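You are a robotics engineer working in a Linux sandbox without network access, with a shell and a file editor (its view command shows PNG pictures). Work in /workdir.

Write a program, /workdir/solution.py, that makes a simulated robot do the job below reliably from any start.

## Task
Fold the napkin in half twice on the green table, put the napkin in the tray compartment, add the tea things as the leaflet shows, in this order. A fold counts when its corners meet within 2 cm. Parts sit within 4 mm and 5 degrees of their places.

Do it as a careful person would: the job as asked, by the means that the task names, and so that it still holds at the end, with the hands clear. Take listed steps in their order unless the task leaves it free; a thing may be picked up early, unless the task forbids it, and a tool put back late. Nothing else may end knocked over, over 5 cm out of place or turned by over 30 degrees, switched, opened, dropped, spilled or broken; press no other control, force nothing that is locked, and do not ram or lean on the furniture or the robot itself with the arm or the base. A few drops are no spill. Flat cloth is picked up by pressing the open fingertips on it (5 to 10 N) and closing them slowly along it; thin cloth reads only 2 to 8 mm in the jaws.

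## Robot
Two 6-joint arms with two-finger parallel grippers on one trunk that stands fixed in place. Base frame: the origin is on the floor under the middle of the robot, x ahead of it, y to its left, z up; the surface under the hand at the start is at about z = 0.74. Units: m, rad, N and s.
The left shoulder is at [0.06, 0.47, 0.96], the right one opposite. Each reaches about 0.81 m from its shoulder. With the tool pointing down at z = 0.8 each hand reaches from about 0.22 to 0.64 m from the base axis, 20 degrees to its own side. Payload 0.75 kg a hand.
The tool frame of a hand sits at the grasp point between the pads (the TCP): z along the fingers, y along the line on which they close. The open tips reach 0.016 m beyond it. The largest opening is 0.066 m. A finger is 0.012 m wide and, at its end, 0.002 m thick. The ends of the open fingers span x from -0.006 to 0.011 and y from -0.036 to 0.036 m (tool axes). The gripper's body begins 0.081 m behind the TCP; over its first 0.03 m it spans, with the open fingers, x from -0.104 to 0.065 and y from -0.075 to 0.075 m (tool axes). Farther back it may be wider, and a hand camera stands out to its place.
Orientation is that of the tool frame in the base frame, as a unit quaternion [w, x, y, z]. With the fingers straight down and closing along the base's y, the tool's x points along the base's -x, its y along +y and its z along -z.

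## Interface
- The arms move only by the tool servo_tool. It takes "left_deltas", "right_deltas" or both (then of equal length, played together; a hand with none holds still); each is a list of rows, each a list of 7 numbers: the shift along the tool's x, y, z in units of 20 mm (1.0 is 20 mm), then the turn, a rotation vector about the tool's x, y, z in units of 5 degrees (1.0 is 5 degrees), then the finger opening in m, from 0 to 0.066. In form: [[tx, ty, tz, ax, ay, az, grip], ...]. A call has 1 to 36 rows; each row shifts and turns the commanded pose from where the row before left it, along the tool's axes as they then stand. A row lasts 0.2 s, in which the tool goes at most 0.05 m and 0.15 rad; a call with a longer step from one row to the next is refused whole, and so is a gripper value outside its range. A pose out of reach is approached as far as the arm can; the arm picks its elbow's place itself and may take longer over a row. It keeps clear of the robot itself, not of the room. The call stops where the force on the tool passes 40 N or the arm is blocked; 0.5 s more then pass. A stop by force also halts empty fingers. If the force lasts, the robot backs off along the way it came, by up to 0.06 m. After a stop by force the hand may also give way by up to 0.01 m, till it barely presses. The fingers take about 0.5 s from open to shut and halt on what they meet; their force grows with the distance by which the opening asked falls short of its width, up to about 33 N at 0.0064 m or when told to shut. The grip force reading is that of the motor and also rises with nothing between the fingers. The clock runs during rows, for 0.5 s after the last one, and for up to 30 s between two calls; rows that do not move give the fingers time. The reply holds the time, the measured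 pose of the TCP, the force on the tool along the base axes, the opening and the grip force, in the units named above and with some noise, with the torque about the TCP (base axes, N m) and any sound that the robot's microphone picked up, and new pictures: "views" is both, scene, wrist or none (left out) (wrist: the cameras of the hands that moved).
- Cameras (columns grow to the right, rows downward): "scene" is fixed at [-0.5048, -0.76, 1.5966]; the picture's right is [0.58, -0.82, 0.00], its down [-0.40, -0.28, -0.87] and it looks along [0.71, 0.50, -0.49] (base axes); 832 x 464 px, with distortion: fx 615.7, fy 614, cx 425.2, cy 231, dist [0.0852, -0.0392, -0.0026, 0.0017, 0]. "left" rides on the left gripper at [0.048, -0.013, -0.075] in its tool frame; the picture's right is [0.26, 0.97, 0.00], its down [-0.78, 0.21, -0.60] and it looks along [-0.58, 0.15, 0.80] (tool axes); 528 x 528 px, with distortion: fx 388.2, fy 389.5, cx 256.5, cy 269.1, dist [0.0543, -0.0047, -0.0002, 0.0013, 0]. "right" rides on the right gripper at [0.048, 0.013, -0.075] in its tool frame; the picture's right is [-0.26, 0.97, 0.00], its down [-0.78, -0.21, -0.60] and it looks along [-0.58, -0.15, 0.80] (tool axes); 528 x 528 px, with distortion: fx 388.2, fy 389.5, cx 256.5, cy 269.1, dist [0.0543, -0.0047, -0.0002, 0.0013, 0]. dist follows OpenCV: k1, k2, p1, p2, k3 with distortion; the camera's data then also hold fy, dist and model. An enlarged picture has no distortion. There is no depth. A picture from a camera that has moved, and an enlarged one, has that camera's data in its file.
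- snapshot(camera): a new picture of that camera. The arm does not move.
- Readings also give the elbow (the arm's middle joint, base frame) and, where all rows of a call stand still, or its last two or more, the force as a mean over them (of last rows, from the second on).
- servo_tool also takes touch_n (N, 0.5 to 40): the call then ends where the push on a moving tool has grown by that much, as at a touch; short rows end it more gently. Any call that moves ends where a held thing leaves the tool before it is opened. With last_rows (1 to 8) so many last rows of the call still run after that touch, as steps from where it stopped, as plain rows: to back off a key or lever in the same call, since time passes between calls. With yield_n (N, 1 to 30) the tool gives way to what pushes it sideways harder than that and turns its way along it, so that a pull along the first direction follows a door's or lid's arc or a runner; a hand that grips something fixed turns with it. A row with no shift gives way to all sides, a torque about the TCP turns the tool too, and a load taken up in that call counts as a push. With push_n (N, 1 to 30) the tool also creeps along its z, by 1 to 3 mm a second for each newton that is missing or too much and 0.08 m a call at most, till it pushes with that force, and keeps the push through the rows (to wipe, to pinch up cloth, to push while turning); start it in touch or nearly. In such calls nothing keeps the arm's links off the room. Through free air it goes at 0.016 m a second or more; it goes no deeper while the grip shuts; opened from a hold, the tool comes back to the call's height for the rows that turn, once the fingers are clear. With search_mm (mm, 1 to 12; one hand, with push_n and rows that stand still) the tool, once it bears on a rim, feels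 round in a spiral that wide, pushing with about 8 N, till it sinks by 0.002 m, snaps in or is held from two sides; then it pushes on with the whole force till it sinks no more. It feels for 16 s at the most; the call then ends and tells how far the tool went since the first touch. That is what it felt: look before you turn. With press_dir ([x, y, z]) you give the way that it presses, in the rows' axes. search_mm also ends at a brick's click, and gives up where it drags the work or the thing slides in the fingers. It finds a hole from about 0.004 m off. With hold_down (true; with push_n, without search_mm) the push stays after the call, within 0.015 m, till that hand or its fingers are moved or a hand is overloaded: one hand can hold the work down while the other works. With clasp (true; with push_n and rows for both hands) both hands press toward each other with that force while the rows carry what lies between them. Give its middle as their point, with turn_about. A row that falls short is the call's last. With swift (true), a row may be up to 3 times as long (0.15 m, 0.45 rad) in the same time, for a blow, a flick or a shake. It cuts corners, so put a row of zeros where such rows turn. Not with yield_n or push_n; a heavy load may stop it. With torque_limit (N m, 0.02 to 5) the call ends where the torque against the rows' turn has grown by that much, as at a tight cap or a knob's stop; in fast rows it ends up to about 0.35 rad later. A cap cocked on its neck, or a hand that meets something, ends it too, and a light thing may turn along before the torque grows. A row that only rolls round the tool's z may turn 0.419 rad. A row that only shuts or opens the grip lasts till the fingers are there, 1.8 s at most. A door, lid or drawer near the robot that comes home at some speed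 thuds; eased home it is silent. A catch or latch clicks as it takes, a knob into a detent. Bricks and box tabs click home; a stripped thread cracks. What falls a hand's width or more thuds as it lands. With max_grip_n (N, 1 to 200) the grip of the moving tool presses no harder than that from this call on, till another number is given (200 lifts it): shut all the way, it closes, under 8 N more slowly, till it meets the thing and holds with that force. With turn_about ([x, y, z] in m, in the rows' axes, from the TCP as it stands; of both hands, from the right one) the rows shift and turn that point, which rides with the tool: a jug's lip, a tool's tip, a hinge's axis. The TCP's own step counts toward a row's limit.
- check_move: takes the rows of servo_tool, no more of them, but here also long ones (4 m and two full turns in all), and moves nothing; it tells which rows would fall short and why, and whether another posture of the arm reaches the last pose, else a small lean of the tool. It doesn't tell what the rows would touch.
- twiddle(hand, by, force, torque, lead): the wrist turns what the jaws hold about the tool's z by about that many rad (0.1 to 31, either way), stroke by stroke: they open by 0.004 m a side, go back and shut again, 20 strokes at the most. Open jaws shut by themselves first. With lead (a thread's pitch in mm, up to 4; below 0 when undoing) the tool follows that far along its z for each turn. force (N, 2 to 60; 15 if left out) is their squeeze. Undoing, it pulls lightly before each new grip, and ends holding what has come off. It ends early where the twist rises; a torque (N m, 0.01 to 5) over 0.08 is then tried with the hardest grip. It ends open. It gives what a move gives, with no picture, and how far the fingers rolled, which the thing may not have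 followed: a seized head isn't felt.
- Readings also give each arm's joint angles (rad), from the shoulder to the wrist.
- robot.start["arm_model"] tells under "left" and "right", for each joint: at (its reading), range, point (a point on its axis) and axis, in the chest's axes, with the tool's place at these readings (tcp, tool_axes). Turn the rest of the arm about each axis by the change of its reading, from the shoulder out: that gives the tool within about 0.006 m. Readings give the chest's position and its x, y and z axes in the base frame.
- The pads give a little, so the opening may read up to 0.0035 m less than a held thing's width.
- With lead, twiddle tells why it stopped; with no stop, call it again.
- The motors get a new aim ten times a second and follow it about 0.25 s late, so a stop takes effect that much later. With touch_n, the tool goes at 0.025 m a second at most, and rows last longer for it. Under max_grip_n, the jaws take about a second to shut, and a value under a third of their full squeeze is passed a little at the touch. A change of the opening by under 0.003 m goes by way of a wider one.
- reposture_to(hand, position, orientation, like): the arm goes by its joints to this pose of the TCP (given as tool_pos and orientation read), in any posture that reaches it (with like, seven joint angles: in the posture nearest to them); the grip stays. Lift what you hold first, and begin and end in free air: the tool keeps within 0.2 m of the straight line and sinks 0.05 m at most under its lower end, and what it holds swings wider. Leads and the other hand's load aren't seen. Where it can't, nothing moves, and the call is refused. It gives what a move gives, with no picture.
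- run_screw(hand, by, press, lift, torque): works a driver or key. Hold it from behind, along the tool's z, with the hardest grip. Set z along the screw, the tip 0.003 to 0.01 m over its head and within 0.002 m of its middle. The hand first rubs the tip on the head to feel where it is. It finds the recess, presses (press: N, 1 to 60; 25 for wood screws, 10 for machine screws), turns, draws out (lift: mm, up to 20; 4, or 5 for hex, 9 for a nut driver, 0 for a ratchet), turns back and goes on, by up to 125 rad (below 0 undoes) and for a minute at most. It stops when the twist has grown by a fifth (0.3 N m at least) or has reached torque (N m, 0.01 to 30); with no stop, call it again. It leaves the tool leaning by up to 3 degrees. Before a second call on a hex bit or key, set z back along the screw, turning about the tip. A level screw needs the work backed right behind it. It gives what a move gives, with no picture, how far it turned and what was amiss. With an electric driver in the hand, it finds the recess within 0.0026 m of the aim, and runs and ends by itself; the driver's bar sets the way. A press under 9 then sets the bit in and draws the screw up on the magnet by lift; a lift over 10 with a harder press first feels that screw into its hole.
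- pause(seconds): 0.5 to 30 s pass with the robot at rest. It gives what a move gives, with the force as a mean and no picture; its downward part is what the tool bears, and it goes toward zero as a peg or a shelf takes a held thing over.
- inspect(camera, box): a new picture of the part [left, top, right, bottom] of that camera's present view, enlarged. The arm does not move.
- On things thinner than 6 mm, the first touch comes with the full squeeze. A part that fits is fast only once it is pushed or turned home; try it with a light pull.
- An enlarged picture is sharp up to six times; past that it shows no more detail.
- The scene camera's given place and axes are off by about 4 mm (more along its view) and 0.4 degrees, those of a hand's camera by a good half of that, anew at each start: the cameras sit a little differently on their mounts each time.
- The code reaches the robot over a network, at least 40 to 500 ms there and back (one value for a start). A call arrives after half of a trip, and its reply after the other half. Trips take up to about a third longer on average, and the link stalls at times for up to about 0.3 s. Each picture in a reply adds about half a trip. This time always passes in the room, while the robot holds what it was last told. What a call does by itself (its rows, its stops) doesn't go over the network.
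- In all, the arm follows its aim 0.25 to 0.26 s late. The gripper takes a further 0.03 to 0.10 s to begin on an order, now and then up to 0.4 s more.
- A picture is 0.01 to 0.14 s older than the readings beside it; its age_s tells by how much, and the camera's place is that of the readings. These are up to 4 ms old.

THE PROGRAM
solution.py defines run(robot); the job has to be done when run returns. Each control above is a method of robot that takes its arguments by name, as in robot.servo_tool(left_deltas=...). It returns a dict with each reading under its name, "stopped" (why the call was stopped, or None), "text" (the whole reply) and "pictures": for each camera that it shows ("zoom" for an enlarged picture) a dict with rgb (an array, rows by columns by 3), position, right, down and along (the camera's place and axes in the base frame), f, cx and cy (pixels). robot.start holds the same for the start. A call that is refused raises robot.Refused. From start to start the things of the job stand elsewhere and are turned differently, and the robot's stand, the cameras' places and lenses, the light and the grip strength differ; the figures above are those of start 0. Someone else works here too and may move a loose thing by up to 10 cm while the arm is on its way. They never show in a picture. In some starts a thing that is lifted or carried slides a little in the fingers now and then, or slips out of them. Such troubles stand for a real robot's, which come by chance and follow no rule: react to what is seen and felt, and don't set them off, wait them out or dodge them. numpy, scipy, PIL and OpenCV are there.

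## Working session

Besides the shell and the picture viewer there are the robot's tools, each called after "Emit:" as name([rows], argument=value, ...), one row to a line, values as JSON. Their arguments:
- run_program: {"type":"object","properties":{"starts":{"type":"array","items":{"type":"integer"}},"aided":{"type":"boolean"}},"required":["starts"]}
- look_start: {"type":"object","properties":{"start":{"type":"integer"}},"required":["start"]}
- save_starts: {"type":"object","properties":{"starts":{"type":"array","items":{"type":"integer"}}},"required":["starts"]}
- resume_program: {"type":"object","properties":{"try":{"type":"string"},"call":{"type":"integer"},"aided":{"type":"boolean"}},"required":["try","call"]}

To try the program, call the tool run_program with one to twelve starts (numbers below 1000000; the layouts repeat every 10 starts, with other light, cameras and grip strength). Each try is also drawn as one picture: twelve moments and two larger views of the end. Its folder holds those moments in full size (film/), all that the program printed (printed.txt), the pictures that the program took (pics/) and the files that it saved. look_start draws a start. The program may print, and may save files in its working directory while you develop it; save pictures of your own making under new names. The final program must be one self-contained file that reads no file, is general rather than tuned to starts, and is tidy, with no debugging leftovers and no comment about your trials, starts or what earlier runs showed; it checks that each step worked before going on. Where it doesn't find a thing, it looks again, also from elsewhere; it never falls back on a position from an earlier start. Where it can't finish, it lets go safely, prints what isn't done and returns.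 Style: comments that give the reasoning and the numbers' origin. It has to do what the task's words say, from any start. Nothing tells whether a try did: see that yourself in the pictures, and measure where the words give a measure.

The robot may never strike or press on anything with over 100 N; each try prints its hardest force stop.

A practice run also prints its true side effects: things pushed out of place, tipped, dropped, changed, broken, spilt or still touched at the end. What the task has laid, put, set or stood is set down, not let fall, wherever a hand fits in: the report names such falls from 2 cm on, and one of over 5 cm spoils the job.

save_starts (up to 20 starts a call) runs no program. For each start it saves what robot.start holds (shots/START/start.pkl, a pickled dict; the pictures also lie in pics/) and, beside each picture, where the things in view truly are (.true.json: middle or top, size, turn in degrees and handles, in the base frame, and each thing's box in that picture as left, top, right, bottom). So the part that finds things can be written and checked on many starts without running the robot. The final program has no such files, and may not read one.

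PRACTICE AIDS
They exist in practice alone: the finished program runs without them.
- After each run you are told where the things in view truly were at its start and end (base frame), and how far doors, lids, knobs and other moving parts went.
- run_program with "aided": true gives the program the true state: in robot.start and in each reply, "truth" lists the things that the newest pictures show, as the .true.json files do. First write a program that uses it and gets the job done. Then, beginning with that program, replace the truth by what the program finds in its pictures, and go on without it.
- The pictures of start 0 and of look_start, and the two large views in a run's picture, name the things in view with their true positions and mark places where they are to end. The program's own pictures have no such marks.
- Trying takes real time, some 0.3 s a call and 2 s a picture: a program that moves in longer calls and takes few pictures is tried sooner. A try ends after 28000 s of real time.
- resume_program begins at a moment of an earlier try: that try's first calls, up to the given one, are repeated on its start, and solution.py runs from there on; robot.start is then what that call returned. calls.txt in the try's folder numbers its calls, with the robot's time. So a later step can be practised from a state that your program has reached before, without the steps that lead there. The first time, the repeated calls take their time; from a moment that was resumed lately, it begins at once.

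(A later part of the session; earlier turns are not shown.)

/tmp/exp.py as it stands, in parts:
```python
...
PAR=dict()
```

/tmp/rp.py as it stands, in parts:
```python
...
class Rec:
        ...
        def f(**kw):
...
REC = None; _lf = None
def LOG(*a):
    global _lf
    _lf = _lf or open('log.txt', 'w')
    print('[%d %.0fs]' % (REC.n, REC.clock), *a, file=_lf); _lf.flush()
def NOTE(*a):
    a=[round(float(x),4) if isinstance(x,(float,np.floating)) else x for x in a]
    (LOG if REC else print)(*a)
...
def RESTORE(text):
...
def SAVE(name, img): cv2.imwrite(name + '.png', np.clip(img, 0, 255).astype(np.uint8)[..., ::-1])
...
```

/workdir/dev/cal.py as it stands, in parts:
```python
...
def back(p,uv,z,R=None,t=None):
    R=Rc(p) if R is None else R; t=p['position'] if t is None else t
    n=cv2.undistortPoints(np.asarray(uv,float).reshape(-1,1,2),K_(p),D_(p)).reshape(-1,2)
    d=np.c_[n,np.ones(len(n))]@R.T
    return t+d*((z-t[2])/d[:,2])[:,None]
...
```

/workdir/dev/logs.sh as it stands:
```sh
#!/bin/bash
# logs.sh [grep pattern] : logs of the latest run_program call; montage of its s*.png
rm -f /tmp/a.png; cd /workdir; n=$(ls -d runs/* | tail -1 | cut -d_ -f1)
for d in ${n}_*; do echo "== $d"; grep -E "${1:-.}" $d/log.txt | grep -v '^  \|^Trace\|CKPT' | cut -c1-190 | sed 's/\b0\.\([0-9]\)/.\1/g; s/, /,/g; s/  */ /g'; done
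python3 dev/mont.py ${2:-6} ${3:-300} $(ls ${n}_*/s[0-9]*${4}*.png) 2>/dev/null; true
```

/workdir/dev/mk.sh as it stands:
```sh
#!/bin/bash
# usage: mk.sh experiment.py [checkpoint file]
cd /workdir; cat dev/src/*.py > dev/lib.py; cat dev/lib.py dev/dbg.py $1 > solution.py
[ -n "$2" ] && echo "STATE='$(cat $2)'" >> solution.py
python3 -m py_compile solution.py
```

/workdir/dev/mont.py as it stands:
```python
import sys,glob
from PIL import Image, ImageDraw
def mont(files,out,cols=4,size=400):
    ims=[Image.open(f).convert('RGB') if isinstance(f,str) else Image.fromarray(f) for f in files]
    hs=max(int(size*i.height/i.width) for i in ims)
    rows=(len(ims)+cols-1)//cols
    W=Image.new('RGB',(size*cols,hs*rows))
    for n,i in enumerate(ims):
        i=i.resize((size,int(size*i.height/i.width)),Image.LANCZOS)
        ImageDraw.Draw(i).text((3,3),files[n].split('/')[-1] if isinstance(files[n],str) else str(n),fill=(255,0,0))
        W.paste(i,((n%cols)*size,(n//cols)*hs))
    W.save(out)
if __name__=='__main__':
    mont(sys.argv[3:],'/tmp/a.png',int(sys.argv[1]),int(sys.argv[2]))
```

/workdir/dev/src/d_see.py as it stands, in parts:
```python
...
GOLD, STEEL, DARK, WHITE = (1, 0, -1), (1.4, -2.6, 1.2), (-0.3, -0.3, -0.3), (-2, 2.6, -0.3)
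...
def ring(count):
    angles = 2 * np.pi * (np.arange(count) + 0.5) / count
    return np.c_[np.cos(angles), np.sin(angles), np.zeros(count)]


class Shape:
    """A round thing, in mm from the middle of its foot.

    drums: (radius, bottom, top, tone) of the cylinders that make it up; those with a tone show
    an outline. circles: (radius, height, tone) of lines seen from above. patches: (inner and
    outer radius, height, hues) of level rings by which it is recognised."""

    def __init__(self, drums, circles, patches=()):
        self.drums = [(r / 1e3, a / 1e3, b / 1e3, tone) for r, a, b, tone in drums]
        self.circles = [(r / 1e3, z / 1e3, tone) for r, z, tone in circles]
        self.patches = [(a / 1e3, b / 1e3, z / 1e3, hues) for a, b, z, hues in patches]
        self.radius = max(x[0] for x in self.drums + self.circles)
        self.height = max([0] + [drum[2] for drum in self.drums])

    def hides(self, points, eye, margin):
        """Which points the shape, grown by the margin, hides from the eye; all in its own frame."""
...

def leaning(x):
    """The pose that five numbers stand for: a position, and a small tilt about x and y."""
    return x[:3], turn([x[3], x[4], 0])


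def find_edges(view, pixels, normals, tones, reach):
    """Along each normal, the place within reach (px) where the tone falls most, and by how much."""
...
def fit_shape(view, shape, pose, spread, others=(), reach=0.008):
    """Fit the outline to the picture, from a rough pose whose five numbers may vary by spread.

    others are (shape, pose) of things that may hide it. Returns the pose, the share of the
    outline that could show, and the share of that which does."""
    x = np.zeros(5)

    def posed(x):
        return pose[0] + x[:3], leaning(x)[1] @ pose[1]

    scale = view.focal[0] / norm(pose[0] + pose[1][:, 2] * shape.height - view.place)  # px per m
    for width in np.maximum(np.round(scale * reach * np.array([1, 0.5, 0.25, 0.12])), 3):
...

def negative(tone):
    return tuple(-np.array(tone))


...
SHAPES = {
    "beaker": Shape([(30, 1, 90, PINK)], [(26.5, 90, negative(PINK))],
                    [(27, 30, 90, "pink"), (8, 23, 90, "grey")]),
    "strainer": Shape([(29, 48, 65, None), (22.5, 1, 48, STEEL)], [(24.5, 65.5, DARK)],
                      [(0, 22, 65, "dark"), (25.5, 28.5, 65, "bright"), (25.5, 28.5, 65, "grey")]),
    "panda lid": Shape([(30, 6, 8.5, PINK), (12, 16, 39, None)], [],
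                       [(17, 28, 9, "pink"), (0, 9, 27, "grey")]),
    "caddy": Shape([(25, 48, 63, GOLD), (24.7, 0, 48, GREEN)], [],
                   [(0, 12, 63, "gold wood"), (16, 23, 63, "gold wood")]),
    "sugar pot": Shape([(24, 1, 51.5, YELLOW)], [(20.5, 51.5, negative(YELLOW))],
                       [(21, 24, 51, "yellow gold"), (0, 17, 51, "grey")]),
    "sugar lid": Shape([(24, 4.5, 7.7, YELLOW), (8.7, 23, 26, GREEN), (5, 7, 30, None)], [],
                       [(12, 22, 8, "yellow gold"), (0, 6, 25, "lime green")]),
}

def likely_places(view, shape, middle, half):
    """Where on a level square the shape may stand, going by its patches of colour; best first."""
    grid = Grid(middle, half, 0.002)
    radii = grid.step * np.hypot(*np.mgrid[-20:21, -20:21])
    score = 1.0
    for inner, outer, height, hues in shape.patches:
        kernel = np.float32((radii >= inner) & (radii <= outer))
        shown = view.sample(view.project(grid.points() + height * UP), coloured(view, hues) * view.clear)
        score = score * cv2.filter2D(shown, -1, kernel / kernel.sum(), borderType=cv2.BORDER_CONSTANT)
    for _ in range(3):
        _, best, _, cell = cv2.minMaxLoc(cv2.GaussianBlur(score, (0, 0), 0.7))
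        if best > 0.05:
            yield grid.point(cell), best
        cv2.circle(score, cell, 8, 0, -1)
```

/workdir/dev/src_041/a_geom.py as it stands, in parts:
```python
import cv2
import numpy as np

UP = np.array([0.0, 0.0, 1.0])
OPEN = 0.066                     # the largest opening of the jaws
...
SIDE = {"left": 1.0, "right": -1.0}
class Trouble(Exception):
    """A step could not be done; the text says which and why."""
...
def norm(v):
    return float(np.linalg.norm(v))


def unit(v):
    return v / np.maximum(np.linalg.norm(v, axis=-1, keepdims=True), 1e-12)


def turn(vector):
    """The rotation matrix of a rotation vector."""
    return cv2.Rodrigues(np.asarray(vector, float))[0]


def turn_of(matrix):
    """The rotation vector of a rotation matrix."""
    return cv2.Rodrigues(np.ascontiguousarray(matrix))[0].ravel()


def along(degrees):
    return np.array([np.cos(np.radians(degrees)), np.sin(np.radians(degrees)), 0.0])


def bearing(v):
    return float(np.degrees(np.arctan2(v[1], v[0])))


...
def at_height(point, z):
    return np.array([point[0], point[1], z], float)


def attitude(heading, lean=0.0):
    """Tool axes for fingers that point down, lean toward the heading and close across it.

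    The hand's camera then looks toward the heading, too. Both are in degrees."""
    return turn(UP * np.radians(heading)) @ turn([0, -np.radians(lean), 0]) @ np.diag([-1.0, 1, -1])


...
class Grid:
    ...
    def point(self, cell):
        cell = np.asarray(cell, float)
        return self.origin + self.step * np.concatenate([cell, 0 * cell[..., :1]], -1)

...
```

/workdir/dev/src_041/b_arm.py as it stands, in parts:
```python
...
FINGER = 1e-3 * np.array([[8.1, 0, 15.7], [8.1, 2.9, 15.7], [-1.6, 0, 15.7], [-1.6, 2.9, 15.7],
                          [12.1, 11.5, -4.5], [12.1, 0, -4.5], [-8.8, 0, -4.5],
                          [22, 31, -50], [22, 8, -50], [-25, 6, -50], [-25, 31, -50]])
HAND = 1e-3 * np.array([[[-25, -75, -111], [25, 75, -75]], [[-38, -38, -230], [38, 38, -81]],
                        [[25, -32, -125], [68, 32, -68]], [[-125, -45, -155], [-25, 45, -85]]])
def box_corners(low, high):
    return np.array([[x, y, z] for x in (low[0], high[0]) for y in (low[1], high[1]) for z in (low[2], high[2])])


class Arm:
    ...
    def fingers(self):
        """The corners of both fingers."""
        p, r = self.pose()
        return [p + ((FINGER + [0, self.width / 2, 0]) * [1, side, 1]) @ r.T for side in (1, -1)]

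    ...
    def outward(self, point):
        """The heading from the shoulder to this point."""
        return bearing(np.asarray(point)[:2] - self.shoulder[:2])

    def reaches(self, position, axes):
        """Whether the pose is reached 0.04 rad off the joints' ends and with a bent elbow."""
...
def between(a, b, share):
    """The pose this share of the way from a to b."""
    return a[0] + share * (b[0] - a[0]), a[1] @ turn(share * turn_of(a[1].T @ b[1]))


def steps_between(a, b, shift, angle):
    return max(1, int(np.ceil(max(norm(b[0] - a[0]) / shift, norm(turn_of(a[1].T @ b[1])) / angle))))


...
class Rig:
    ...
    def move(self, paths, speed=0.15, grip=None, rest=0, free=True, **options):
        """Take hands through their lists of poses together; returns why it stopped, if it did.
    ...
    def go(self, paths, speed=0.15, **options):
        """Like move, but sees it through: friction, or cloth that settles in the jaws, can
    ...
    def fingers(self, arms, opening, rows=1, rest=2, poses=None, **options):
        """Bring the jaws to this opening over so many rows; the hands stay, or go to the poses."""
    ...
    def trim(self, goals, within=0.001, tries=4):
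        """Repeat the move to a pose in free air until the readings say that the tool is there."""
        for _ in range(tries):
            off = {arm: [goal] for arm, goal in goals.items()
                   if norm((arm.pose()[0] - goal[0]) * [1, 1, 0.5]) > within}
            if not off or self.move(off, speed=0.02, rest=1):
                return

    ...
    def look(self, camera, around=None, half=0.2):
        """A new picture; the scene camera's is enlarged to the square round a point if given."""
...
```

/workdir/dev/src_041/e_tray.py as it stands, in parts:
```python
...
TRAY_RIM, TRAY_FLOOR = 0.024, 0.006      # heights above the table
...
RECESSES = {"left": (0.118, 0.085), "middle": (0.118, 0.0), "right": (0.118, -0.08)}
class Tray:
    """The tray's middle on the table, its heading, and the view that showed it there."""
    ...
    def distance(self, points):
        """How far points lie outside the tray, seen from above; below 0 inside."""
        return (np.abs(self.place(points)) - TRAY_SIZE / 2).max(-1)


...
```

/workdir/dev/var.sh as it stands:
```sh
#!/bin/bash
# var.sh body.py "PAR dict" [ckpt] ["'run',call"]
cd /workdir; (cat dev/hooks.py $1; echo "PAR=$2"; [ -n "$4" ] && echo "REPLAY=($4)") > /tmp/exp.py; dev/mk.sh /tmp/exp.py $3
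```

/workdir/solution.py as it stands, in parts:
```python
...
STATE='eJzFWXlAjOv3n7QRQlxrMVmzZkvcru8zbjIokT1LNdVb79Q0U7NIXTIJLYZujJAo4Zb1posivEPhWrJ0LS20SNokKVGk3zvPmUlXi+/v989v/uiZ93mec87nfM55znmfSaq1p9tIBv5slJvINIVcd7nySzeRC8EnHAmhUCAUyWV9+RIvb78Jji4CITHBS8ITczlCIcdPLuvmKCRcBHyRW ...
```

```bash
cd /workdir; python3 - <<'E'
p='dev/src/d_see.py'; s=open(p).read()
s=s.replace('''    outer radius, height, hues) of level rings by which it is recognised."""

    def __init__(self, drums, circles, patches=()):''','''    outer radius, height, hues) of level rings by which it is recognised. grip: the height at
    which the pads hold it, and its width there."""

    def __init__(self, drums, circles, patches=(), grip=(0, 0)):
        self.grip, self.width = grip[0] / 1e3, grip[1] / 1e3''')
s=s.replace('''def leaning(x):
    """The pose that five numbers stand for: a position, and a small tilt about x and y."""
    return x[:3], turn([x[3], x[4], 0])


''','')
s=s.replace('''        return pose[0] + x[:3], leaning(x)[1] @ pose[1]
''','''        axes = turn([x[3], x[4], 0]) @ pose[1]
        return pose[0] + x[:3] + shape.grip * (pose[1] - axes)[:, 2], axes
''')
s=s.replace('''from a rough pose whose five numbers may vary by spread.

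    others''','''from a rough pose (the foot's place, and axes).

    spread tells how far it may be off: along x, y and z, and tilted about x and y at the grip.
    others''')
s=s.replace('(8, 23, 90, "grey")])','(8, 23, 90, "grey")], (72, 60))').replace('(25.5, 28.5, 65, "grey")])','(25.5, 28.5, 65, "grey")], (61, 58))').replace('(0, 9, 27, "grey")])','(0, 9, 27, "grey")], (28, 24))')
s=s.replace('(16, 23, 63, "gold wood")])','(16, 23, 63, "gold wood")], (52, 50))').replace('(0, 17, 51, "grey")])','(0, 17, 51, "grey")], (41, 48))').replace('(0, 6, 25, "lime green")])','(0, 6, 25, "lime green")], (26, 17))')
s=s.replace('''

def likely_places''','''RECESS_SHAPES = {"left": Shape([], [(30.7, 24, DARK)]), "middle": Shape([], [(25.8, 24, DARK)]),
                 "right": Shape([], [(24.8, 24, DARK)])}


def likely_places''')
s=s.replace('''        if best > 0.05:
''','''        if best > 0.25:
''')
s+='''

def find_shape(view, shape, middle, half):
    """The pose in which the view shows the shape upright on a level square, or None."""
    found, surest = None, 0.0
    for place, score in likely_places(view, shape, middle, half):
        pose, shown, fit = fit_shape(view, shape, (place, np.eye(3)), UPRIGHT, reach=0.005)
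        if shown > 0.4 and fit > 0.48 and score * fit > surest:
            found, surest = pose, score * fit
    return found
'''
s=s.replace('''def negative(tone)''','''UPRIGHT = [0.01, 0.01, 0.001, 1e-4, 1e-4]  # the spread for a thing that stands on a known level
LOOSE = [0.004, 0.004, 0.004, 0.06, 0.06]  # and for one that may have slid or tilted


def negative(tone)''')
open(p,'w').write(s)
p='dev/src/a_geom.py'; s=open(p).read()
s=s.replace("import cv2\n","from itertools import combinations\n\nimport cv2\n")
open(p,'w').write(s)
E
cat > dev/src/g_tea.py <<'E'


# ---------------------------------------------------------------- the tea things
#
# Only the right hand reaches the tray. What it can't reach, the left hand first sets down
# between the arms. A thing is put down with the lean of the hand with which it was taken.

# In the leaflet's order: what each thing goes into, how deep, and the radius that has to enter.
LEAFLET = {"beaker": ("left", 0.018, 0.030), "strainer": ("beaker", 0.048, 0.0225),
           "panda lid": ("strainer", 0.006, 0.0237), "caddy": ("middle", 0.018, 0.025),
           "sugar pot": ("right", 0.018, 0.024), "sugar lid": ("sugar pot", 0.0045, 0.02)}
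PAD = np.array([0.0025, 0.0, 0.005])     # midway between the pads' middles, in tool axes
# Where a hand looks over its side of the table from: x and y from its shoulder, height, heading.
LOOKOUTS = [(0.21, -0.11, 0.27, -15), (0.44, 0.05, 0.26, -90), (0.24, -0.25, 0.27, 10),
            (0.3, -0.1, 0.26, -70), (0.23, 0.03, 0.27, -5)]


def hand_points(opening):
    """Points all over the hand, in tool axes."""
    solids = [(FINGER + [0, opening / 2, 0]) * [1, side, 1] for side in (1, -1)] + [box_corners(*b) for b in HAND]
    return np.concatenate([np.linspace(a, b, 2 + int(norm(b - a) / 0.02))
                           for corners in solids for a, b in combinations(corners, 2)])


def holding(hold, axes, foot, up=UP):
    """The tool's pose, turned from axes as little as may be, that puts the held thing so."""
    hinge = np.cross(axes @ hold[1][:, 2], up)
    axes = turn(unit(hinge) * np.arcsin(norm(hinge))) @ axes
    return foot - axes @ hold[0], axes


def backed(pose, by=0.05):
    """The pose drawn back along the fingers, from where the camera shows what they will take."""
    return pose[0] - by * pose[1][:, 2], pose[1]


class TeaSet:
    """Keeps track of the tray and the tea things, and moves the things."""

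    def __init__(self, rig, tray, middle):
        self.rig, self.tray = rig, tray
        self.middle = middle     # a place on the table that both hands reach
        self.things = {}         # the pose of each thing as last seen
        self.done = []

    def room(self, points, without=None):
        """How far the points stay from the tray and from the things, but for one."""
        room = np.maximum(self.tray.distance(points), points[:, 2] - self.rig.table - TRAY_RIM).min()
        for name, (foot, _) in self.things.items():
            off_axis, z = np.linalg.norm((points - foot)[:, :2], axis=1), points[:, 2] - foot[2]
            for radius, _, top, _ in SHAPES[name].drums * (name != without):
                room = min(room, np.maximum(off_axis - radius, z - top).min())
        return room

    def others(self, name):
        return [(SHAPES[other], pose) for other, pose in self.things.items() if other != name]

    def travel(self, arm, goal, name=None, hold=None, **options):
        """Go up, across and down to a pose, no higher than clears everything by 14 mm."""
        points, start = hand_points(max(arm.width, options.get("grip", 0))), arm.pose()
        if hold:
            points = np.r_[points, hold[0] + SHAPES[name].radius * ring(16) @ hold[1].T]
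        count = steps_between(start, goal, 0.015, 0.15)
        for z in max(start[0][2], goal[0][2]) + np.arange(0, 0.2, 0.005):
            ends = [(at_height(p, z), r) for p, r in (start, goal)]
            way = np.concatenate([p + points @ r.T for p, r in (between(*ends, k / count) for k in range(count + 1))])
            if min(self.room(way, name), way[:, 2].min() - self.rig.table) > 0.014:
                break
        path = [end for end, pose in zip(ends, (start, goal)) if z > pose[0][2] + 0.002] + [goal]
        self.rig.go({arm: path}, speed=0.12 if hold else 0.2, rest=1, **options)

    def survey(self):
        """Find all things that aren't yet in their places, from as many lookouts as it takes."""
        missing = [name for name in LEAFLET if name not in self.done]
        wanted = missing[0]
        for arm in self.rig.arms.values():
            side = SIDE[arm.name]
            for count, (x, y, z, heading) in enumerate(LOOKOUTS):
                # A thing that stays hidden is kept clear of where it was last seen.
                if not missing or wanted not in missing and (count > 2 or side < 0):
                    break
                place = at_height(arm.shoulder + [x, side * y, 0], self.rig.table)
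                self.travel(arm, (place + z * UP, attitude(side * heading, -5)), grip=OPEN)
                view = self.rig.look(arm.name)
                for name in list(missing):
                    pose = find_shape(view, SHAPES[name], place + 0.22 * along(side * heading), 0.34)
                    if pose:
                        self.things[name] = pose
                        missing.remove(name)
                NOTE("survey", missing)
        if wanted in missing:
            raise Trouble(f"the {wanted} was not found standing")

    def handover_place(self, name):
        """The free place nearest to the middle."""
        places = [self.middle + [x, y, 0] for x in (0, 0.03, 0.06) for y in np.arange(-0.06, 0.07, 0.02)]
        return max(places, key=lambda p: min(self.room(p[None], name), 0.075) - 0.3 * norm(p - self.middle))

    def seat(self, name):
        """Where the thing's foot belongs."""
        holder, depth, _ = LEAFLET[name]
        if holder in RECESSES:
            return self.tray.point(RECESSES[holder], TRAY_RIM - depth)
        return self.things[holder][0] + (SHAPES[holder].height - depth) * UP

    def plan(self, arm, name, place):
        """The tool's axes for taking the thing and for putting it on the place; None if out of reach.

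        Room round the hand counts most, then a small lean, then a wrist that is turned little."""
        shape, best, most = SHAPES[name], None, -np.inf
        points = hand_points(min(shape.width + 0.018, OPEN))

        def choices(foot, lean):
            for heading in arm.outward(foot) + np.arange(-90, 91, 15):
                axes = attitude(heading, lean)
                grip = foot + shape.grip * UP - axes @ PAD
                # Slips and the tilt on the way in ask for some reach to spare.
                if arm.reaches(grip + 0.008 * along(arm.outward(foot)), axes) and arm.reaches(*backed((grip, axes))):
                    room = self.room(grip + points @ axes.T, name)
                    yield min(room, 0.012) - 4e-5 * abs(heading - arm.outward(foot)) - 1e-4 * lean, axes

        for lean in range(0, 56, 5):
            if most > 2 * (0.012 - 1e-4 * lean):
                break
            both = [max(choices(foot, lean), key=lambda c: c[0], default=None) for foot in (self.things[name][0], place)]
            if all(both) and both[0][0] + both[1][0] > most:
                best, most = (both[0][1], both[1][1]), both[0][0] + both[1][0]
        NOTE("plan", arm.name, name, most, best and [(round(bearing(-a[:, 0])), round(np.degrees(np.arccos(-a[2, 2])))) for a in best])
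        return best

    def take(self, arm, name, axes):
        """Grip the thing; returns its pose in the tool's frame, or None if it is no longer there."""
        rig, shape = self.rig, SHAPES[name]

        def grip():
            foot, own = self.things[name]
            return foot + shape.grip * own[:, 2] - axes @ PAD, axes

        self.travel(arm, backed(grip()), grip=OPEN)
        view = rig.look(arm.name)
        foot = self.things[name][0]
        on_table = self.tray.distance(foot) > 0
        pose, shown, fit = fit_shape(view, shape, self.things[name], UPRIGHT if on_table else LOOSE, self.others(name))
        NOTE("take", name, pose[0] - foot, shown, fit)
        if fit < 0.5:
            return None
        self.things[name] = pose
        rig.go({arm: [backed(grip(), 0.035)]}, speed=0.06, grip=min(shape.width + 0.018, OPEN))
        rig.go({arm: [grip()]}, speed=0.05, rest=1)
        rig.trim({arm: grip()}, 0.0012, 2)
        rig.fingers([arm], shape.width - 0.008, rows=3)
        NOTE("gripped", arm.width, arm.squeeze, arm.pose()[0] - grip()[0])
        if abs(arm.width - shape.width) > 0.005:
            self.release(arm, name)
            return None
        p, r = arm.pose()
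        return (pose[0] - p) @ r - [0, (grip()[0] - p) @ r[:, 1], 0], r.T @ pose[1]  # the jaws centre it

    def release(self, arm, name):
        """Open the jaws and draw the hand back."""
        self.rig.fingers([arm], min(SHAPES[name].width + 0.018, OPEN), rows=3, rest=1)
        self.rig.go({arm: [backed(arm.pose())]}, speed=0.06, rest=1)

    def check_hold(self, arm, name, hold):
        """Look how the thing sits in the jaws now; returns that (None if it is lost), and the view."""
        view, (p, r) = self.rig.look(arm.name), arm.pose()
        if arm.width < SHAPES[name].width - 0.006:
            return None, view
        pose, shown, fit = fit_shape(view, SHAPES[name], (p + r @ hold[0], r @ hold[1]), LOOSE)
        NOTE("hold", name, (pose[0] - p) @ r - hold[0], np.degrees(turn_of(r.T @ pose[1] @ hold[1].T)), shown, fit)
        self.things[name] = pose
        return ((pose[0] - p) @ r, r.T @ pose[1]), view

    def hand_over(self, name):
        """Set the thing down between the arms with the left hand; returns whether it is there."""
        rig, arm, place = self.rig, self.rig.left, self.handover_place(name)
        plan = self.plan(arm, name, place)
        if not plan:
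            raise Trouble(f"the {name} is out of reach")
        hold = self.take(arm, name, plan[0])
        if hold:
            self.travel(arm, holding(hold, plan[1], place + 0.015 * UP), name, hold)
            hold, _ = self.check_hold(arm, name, hold)
        if not hold:
            return False
        rig.go({arm: [holding(hold, plan[1], place + 0.005 * UP)]}, speed=0.05)
        rig.move({arm: [holding(hold, plan[1], place - 0.002 * UP)]}, speed=0.02, free=False)
        self.things[name] = place, arm.pose()[1] @ hold[1]
        self.release(arm, name)
        return True

    def find_seat(self, name, view):
        """Measure in this view where the thing's foot belongs; None if its holder isn't there."""
        holder, depth, _ = LEAFLET[name]
        shape = {**SHAPES, **RECESS_SHAPES}[holder]
        rise = (shape.circles[0][1] - depth) * UP
        pose, shown, fit = fit_shape(view, shape, (self.seat(name) - rise, np.eye(3)), UPRIGHT, self.others(holder))
        NOTE("seat", name, pose[0] + rise - self.seat(name), shown, fit)
        return pose[0] + rise if shown > 0.25 and fit > 0.4 else None

    def put_in(self, name, plan):
        """Put the thing in its place with the right hand; returns whether it sits there."""
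        rig, arm, shape = self.rig, self.rig.right, SHAPES[name]
        _, depth, radius = LEAFLET[name]
        ahead, aside = unit(at_height(-plan[1][:, 0], 0)), plan[1][:, 1]

        def station(mouth, back, height, tilt):
            return holding(hold, plan[1], mouth - back * ahead + height * UP, turn(-aside * np.radians(tilt)) @ UP)

        hold = self.take(arm, name, plan[0])
        if not hold:
            return False
        tilt = 0 if depth > 0.03 else 9 if depth > 0.01 else 7
        dip = radius * np.sin(np.radians(tilt))
        mouth = self.seat(name) + depth * UP
        looks = [station(mouth + side * aside, 0.035, 0.02, 9) for side in (-0.072, 0.072)]
        points = np.r_[hand_points(shape.width), hold[0] + shape.radius * ring(16) @ hold[1].T]
        self.travel(arm, max(looks, key=lambda g: arm.reaches(*g) + min(self.room(g[0] + points @ g[1].T, name), 0.012)),
                    name, hold)
        hold, view = self.check_hold(arm, name, hold)
        if not hold:
            return False
        seat = self.find_seat(name, view)
        mouth = seat + depth * UP
        over = station(mouth, -0.003, dip + 0.006, tilt)
        rig.go({arm: [station(mouth, -0.003, 0.02, tilt), over]}, speed=0.08, rest=1)
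        rig.trim({arm: over}, 0.0008, 3)
        NOTE("over", arm.pose()[0] - over[0])
        WATCH2(rig, name, mouth, "over")
        way = [(-0.003, 0.004, tilt), (0.003, 0.005, tilt), (0.0015, 0.01, 0), (0, depth + 0.002, 0)]
        if not tilt:
            way = [(0, 0, 0), (0, depth + 0.002, 0)]
        rig.move({arm: [station(mouth, back, -min(deep, depth + 0.002), t) for back, deep, t in way]},
                 speed=0.015, free=False, rest=1)
        p, r = arm.pose()
        self.things[name] = p + r @ hold[0], r @ hold[1]
        NOTE("in", self.things[name][0] - seat, arm.force)
        WATCH2(rig, name, mouth, "in")
        self.release(arm, name)
        pose, shown, fit = fit_shape(rig.look(arm.name), shape, self.things[name], LOOSE, self.others(name))
        NOTE("sits", name, pose[0] - seat, np.degrees(pose[1][:2, 2]), shown, fit)
        WATCH2(rig, name, mouth, "end")
        self.things[name] = pose
        return True

    def add(self, name):
        """Bring one thing to its place, looking anew after whatever goes wrong."""
        for _ in range(8):
            self.survey()
            plan = self.plan(self.rig.right, name, self.seat(name))
            if plan and self.put_in(name, plan):
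                self.done.append(name)
                return
            if not plan:
                self.hand_over(name)
        raise Trouble(f"the {name} could not be put in its place")
E
cat >> dev/hooks.py <<'E'
TN=dict(zip(SHAPES,['pink tea beaker','steel tea strainer','panda lid','green tea caddy','yellow sugar pot','yellow sugar lid']))
def TRUE(name):
    t=REC.truth[TN[name]]; T=REC.truth['bamboo tea tray']; return 'T %s %s tilt %s yaw %s tray %s %s'%(name,((np.array(t['centre'])-T['centre'])*1e3).round().astype(int).tolist(),t.get('tilt'),t.get('yaw'),T['centre'][:2],T.get('yaw'))
def WATCH2(rig,name,c,tag):
    if not PAR.get('watch'): return
    SAVE('s%03d_%s'%(REC.n,tag),rig.look('scene',c+0.02*UP,0.09).rgb); LOG(tag,TRUE(name))
_fs=fit_shape
def fit_shape(view,shape,pose,spread,others=(),reach=0.008):
    view.dbg=None; r=_fs(view,shape,pose,spread,others,reach); who=_tb.extract_stack()[-2].name
    if who!='find_shape':
        im=view.drawn=getattr(view,'drawn',view.rgb.copy())
        if view.dbg:
            for e,g in zip(*view.dbg[:2]): cv2.circle(im,tuple(int(x) for x in e.round()),2,(0,0,255) if g else (255,0,0),-1)
        SAVE('f%03d'%view.n,im)
    return r
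E
cat > dev/e26b.py <<'E'
def main(robot):
    rig,ex=RESTORE(STATE); tea=TeaSet(rig,Tray(*ex['tray'],None),np.array([0.36,0,rig.table]))
    for n in list(LEAFLET)[:PAR.get('n',6)]:
        tea.add(n); LOG(TRUE(n))
E
dev/var.sh dev/e26b.py "dict(watch=1,n=3)" runs/041_start27/ckpt_n86.txt
```

```text
(no output)
```

Emit:
resume_program(try="041_start27", call=86, aided=true)

```text
start 27: the program ran to its end; ended at 186 s after 2 calls; force stops 0; side effects: none; picture: runs/047_start27/film.png
truly, at the start (base frame, m): napkin middle [0.474, 0.04, 0.74], its own corners [[0.306, 0.191, 0.74], [0.323, -0.128, 0.74], [0.642, -0.112, 0.74], [0.625, 0.208, 0.74]], 100% lying open; green table top [0.614, 0.0, 0.74], turned -90.0 degrees; tray compartment top [0.418, -0.315, 0.746], turned -90.0 degrees; pink tea beaker middle [0.653, 0.32, 0.785], turned -66.0 degrees; steel tea strainer middle [0.476, 0.462, 0.773], turned -65.0 degrees; panda lid middle [0.352, 0.458, 0.759], turned -77.0 degrees; green tea caddy middle [0.695, 0.218, 0.771], turned -115.0 degrees; yellow sugar pot middle [0.521, 0.311, 0.766], turned -124.0 degrees; yellow sugar lid middle [0.407, 0.279, 0.755], turned -113.0 degrees; bamboo tea tray middle [0.466, -0.315, 0.752], turned -90.0 degrees
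truly, at the end (base frame, m): napkin middle [0.406, -0.326, 0.75], its own corners [[0.468, -0.244, 0.747], [0.474, -0.248, 0.747], [0.474, -0.247, 0.746], [0.471, -0.253, 0.749]], 19% lying open; green table top [0.614, 0.0, 0.74], turned -90.0 degrees; tray compartment top [0.418, -0.315, 0.746], turned -90.0 degrees; pink tea beaker middle [0.653, 0.32, 0.785], turned -66.0 degrees; steel tea strainer middle [0.476, 0.462, 0.773], turned -65.0 degrees; panda lid middle [0.352, 0.458, 0.759], turned -77.0 degrees; green tea caddy middle [0.695, 0.218, 0.771], turned -115.0 degrees; yellow sugar pot middle [0.521, 0.311, 0.766], turned -124.0 degrees; yellow sugar lid middle [0.407, 0.279, 0.755], turned -113.0 degrees; bamboo tea tray middle [0.466, -0.315, 0.752], turned -90.0 degrees
olve
    raise Trouble(f"the {self.name} hand can't reach {np.round(position, 3)}")
<run_path>.Trouble: the left hand can't reach [0.641 0.326 1.01 ]
```

```bash
cd /workdir; dev/logs.sh . 5 380
```

```text
== runs/047_start27
[88 185s] survey []
[88 185s] plan right beaker -inf None
[88 185s] plan left beaker .022 [(-14,10),(-57,10)]
[88 185s] Traceback (most recent call last):
<run_path>.Trouble: the left hand can't reach [.641 .326 1.01 ]
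[88 185s] real time 5.87604832649231 cpu 2.353104113ls: cannot access 'runs/047_*/s[0-9]**.png': No such file or directory
```

```bash
cd /workdir; python3 - <<'E'
p='dev/src/g_tea.py'; s=open(p).read()
s=s.replace('''for z in max(start[0][2], goal[0][2]) + np.arange(0, 0.2, 0.005):
            ends = [(at_height(p, z), r) for p, r in (start, goal)]''','''for z in min(start[0][2], goal[0][2]) + np.arange(0, 0.15, 0.005):
            ends = [(at_height(p, max(z, p[2])), r) for p, r in (start, goal)]''')
s=s.replace('''if arm.reaches(grip + 0.008 * along(arm.outward(foot)), axes) and arm.reaches(*backed((grip, axes))):''','''if all(arm.reaches(grip + spare, axes) for spare in (0.008 * along(arm.outward(foot)), 0.07 * UP)):''')
open(p,'w').write(s)
E
dev/var.sh dev/e26b.py "dict(watch=1,n=3)" runs/041_start27/ckpt_n86.txt
```

```text
(no output)
```

Emit:
resume_program(try="041_start27", call=86, aided=true)

```text
start 27: the program ran to its end; ended at 407 s after 112 calls; force stops 0; side effects: none; picture: runs/048_start27/film.png
truly, at the start (base frame, m): napkin middle [0.474, 0.04, 0.74], its own corners [[0.306, 0.191, 0.74], [0.323, -0.128, 0.74], [0.642, -0.112, 0.74], [0.625, 0.208, 0.74]], 100% lying open; green table top [0.614, 0.0, 0.74], turned -90.0 degrees; tray compartment top [0.418, -0.315, 0.746], turned -90.0 degrees; pink tea beaker middle [0.653, 0.32, 0.785], turned -66.0 degrees; steel tea strainer middle [0.476, 0.462, 0.773], turned -65.0 degrees; panda lid middle [0.352, 0.458, 0.759], turned -77.0 degrees; green tea caddy middle [0.695, 0.218, 0.771], turned -115.0 degrees; yellow sugar pot middle [0.521, 0.311, 0.766], turned -124.0 degrees; yellow sugar lid middle [0.407, 0.279, 0.755], turned -113.0 degrees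; bamboo tea tray middle [0.466, -0.315, 0.752], turned -90.0 degrees
truly, at the end (base frame, m): napkin middle [0.406, -0.327, 0.75], its own corners [[0.468, -0.244, 0.747], [0.473, -0.248, 0.747], [0.473, -0.248, 0.746], [0.471, -0.253, 0.749]], 19% lying open; green table top [0.614, 0.0, 0.74], turned -90.0 degrees; tray compartment top [0.417, -0.316, 0.746], turned -90.0 degrees; pink tea beaker middle [0.584, -0.233, 0.791], turned -144.0 degrees; steel tea strainer middle [0.585, -0.233, 0.819], turned -154.0 degrees; panda lid middle [0.586, -0.232, 0.864], turned -167.0 degrees; green tea caddy middle [0.695, 0.218, 0.771], turned -115.0 degrees; yellow sugar pot middle [0.521, 0.311, 0.766], turned -124.0 degrees; yellow sugar lid middle [0.407, 0.279, 0.755], turned -113.0 degrees; bamboo tea tray middle [0.465, -0.316, 0.752], turned -90.0 degrees; tea tray leaflet middle [0.793, -0.405, 0.873], turned -97.0 degrees
```

```bash
cd /workdir; dev/logs.sh . 5 380
```

```text
== runs/048_start27
[88 185s] survey []
[88 185s] plan right beaker -inf None
[88 185s] plan left beaker .022 [(-14,10),(-57,10)]
[90 190s] take beaker [ .0001 -.0005 -.0015] .9348 .845
[95 199s] gripped .059 21.8 [-.0014 .0016 -.003 ]
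[97 205s] hold beaker [-.0011 .0004 .0004] [ .0895 .0414 -.0143] .7391 .9216
[103 215s] survey ['beaker','strainer']
[105 220s] survey []
[105 220s] plan right beaker .024 [(57,0),(25,0)]
[107 224s] take beaker [-.0007 -.0024 -.0003] 1.0 .6812
[110 231s] gripped .0586 22.1 [ .0001 .0005 -0. ]
[112 236s] hold beaker [ .0005 .0001 -.0003] [-.0562 .3856 .0092] .7754 .9252
[112 236s] seat beaker [-.0014 -.0035 0. ] .4792 1.0
[113 239s] over [-.0006 .0004 -.0002]
[114 239s] over T beaker [112,80,67] tilt 9 yaw -144.0 tray [.466,-.315] -90.0
[115 244s] in [ .0014 .0007 -0. ] [-18.2 -7.7 2.9]
[116 244s] in T beaker [119,83,39] tilt 0 yaw -144.0 tray [.465,-.316] -90.0
[119 249s] sits beaker [ .0006 .001 -.0001] [ .9469 -.1422] 1.0 .7826
[120 249s] end T beaker [119,83,39] tilt 0 yaw -144.0 tray [.465,-.316] -90.0
[120 249s] T beaker [119,83,39] tilt 0 yaw -144.0 tray [.465,-.316] -90.0
[122 254s] survey []
[122 254s] plan right strainer -inf None
[122 254s] plan left strainer .024 [(0,0),(-57,0)]
[124 258s] take strainer [-.0002 -.0009 -.0007] 1.0 1.0
[129 267s] gripped .0568 21.5 [ .0004 .0009 -.0004]
[131 274s] hold strainer [ .0011 -.0006 -.003 ] [ 1.0784 -2.6869 -.0152] .8542 .6829
[137 285s] survey ['strainer']
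[139 290s] survey ['strainer']
[141 295s] survey ['strainer']
[143 299s] survey []
[143 299s] plan right strainer .0143 [(57,5),(25,5)]
[145 304s] take strainer [-.0006 .0016 -.0001] 1.0 .6721
[150 313s] gripped .057 21.7 [.0012 .0008 .0017]
[152 319s] hold strainer [-.0011 -.0007 -.0006] [ .2949 -.7106 -.0723] .9077 .8644
[152 319s] seat strainer [ .0014 -0. -.0003] .5797 .7625
[156 326s] over [ .0003 -.0007 -.0026]
[157 326s] over T strainer [121,84,121] tilt 1 yaw -153.0 tray [.465,-.316] -90.0
[158 332s] in [.0016 .0002 .0035] [ .8 -.3 4.1]
[159 332s] in T strainer [119,83,73] tilt 1 yaw -154.0 tray [.465,-.316] -90.0
[162 337s] sits strainer [ .0001 -.0011 -.0018] [.8585 .3981] .7742 .9167
[163 337s] end T strainer [120,82,67] tilt 0 yaw -154.0 tray [.465,-.316] -90.0
[163 337s] T strainer [120,82,67] tilt 0 yaw -154.0 tray [.465,-.316] -90.0
[165 341s] survey []
[165 341s] plan right panda lid -inf None
[165 341s] plan left panda lid .024 [(-2,0),(-57,0)]
[167 345s] take panda lid [ .0003 -.0004 .0008] 1.0 1.0
[170 351s] gripped .0224 21.8 [-0. -.0007 -.0004]
[172 357s] hold panda lid [ 0. .0005 -.0003] [.3602 .3266 .0039] .65 1.0
[178 368s] survey ['panda lid']
[180 373s] survey []
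[180 373s] plan right panda lid .0219 [(58,5),(25,5)]
[182 377s] take panda lid [-.0008 -.0056 .0013] 1.0 .9583
[185 383s] gripped .0224 22.1 [ .0008 .0017 -.0014]
[187 389s] hold panda lid [ .0006 -.0002 -.0006] [ .4156 -.1298 -.103 ] .6923 1.0
[187 389s] seat panda lid [ .0012 .0011 -.0001] .2593 .9048
[191 396s] over [ .0001 .0004 -.001 ]
[192 396s] over T panda lid [121,84,124] tilt 7 yaw -166.0 tray [.465,-.316] -90.0
[193 400s] in [.0017 .0004 .0024] [-20. -9.9 -.1]
[194 400s] in T panda lid [122,84,113] tilt 0 yaw -167.0 tray [.465,-.316] -90.0
[197 405s] sits panda lid [.0004 .0003 .0027] [.5547 .2478] 1.0 .8125
[198 405s] end T panda lid [121,84,112] tilt 0 yaw -167.0 tray [.465,-.316] -90.0
[198 405s] T panda lid [121,84,112] tilt 0 yaw -167.0 tray [.465,-.316] -90.0
[198 405s] real time 271.0751235485077 cpu 13.841437183
```

View /tmp/a.png

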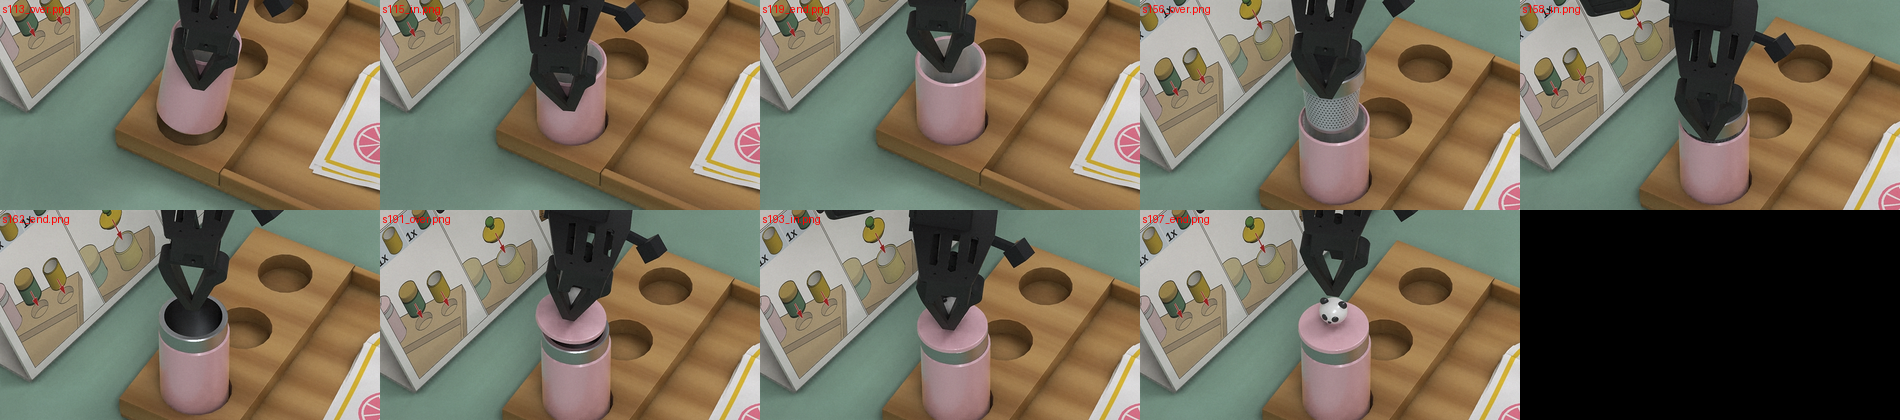

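```bash
cd /workdir; cat dev/mont.py | head -14; python3 - <<'E'
import glob,cv2,numpy as np
F=sorted(glob.glob('/workdir/runs/048*/f[0-9]*.png')); I=[cv2.resize(cv2.imread(f),(380,380),interpolation=cv2.INTER_AREA) for f in F]
cv2.imwrite('/tmp/b.png',np.vstack([np.hstack(I[i:i+5]) for i in range(0,15,5)]))
E
```

```text
import sys,glob
from PIL import Image, ImageDraw
def mont(files,out,cols=4,size=400):
    ims=[Image.open(f).convert('RGB') if isinstance(f,str) else Image.fromarray(f) for f in files]
    hs=max(int(size*i.height/i.width) for i in ims)
    rows=(len(ims)+cols-1)//cols
    W=Image.new('RGB',(size*cols,hs*rows))
    for n,i in enumerate(ims):
        i=i.resize((size,int(size*i.height/i.width)),Image.LANCZOS)
        ImageDraw.Draw(i).text((3,3),files[n].split('/')[-1] if isinstance(files[n],str) else str(n),fill=(255,0,0))
        W.paste(i,((n%cols)*size,(n//cols)*hs))
    W.save(out)
if __name__=='__main__':
    mont(sys.argv[3:],'/tmp/a.png',int(sys.argv[1]),int(sys.argv[2]))
```

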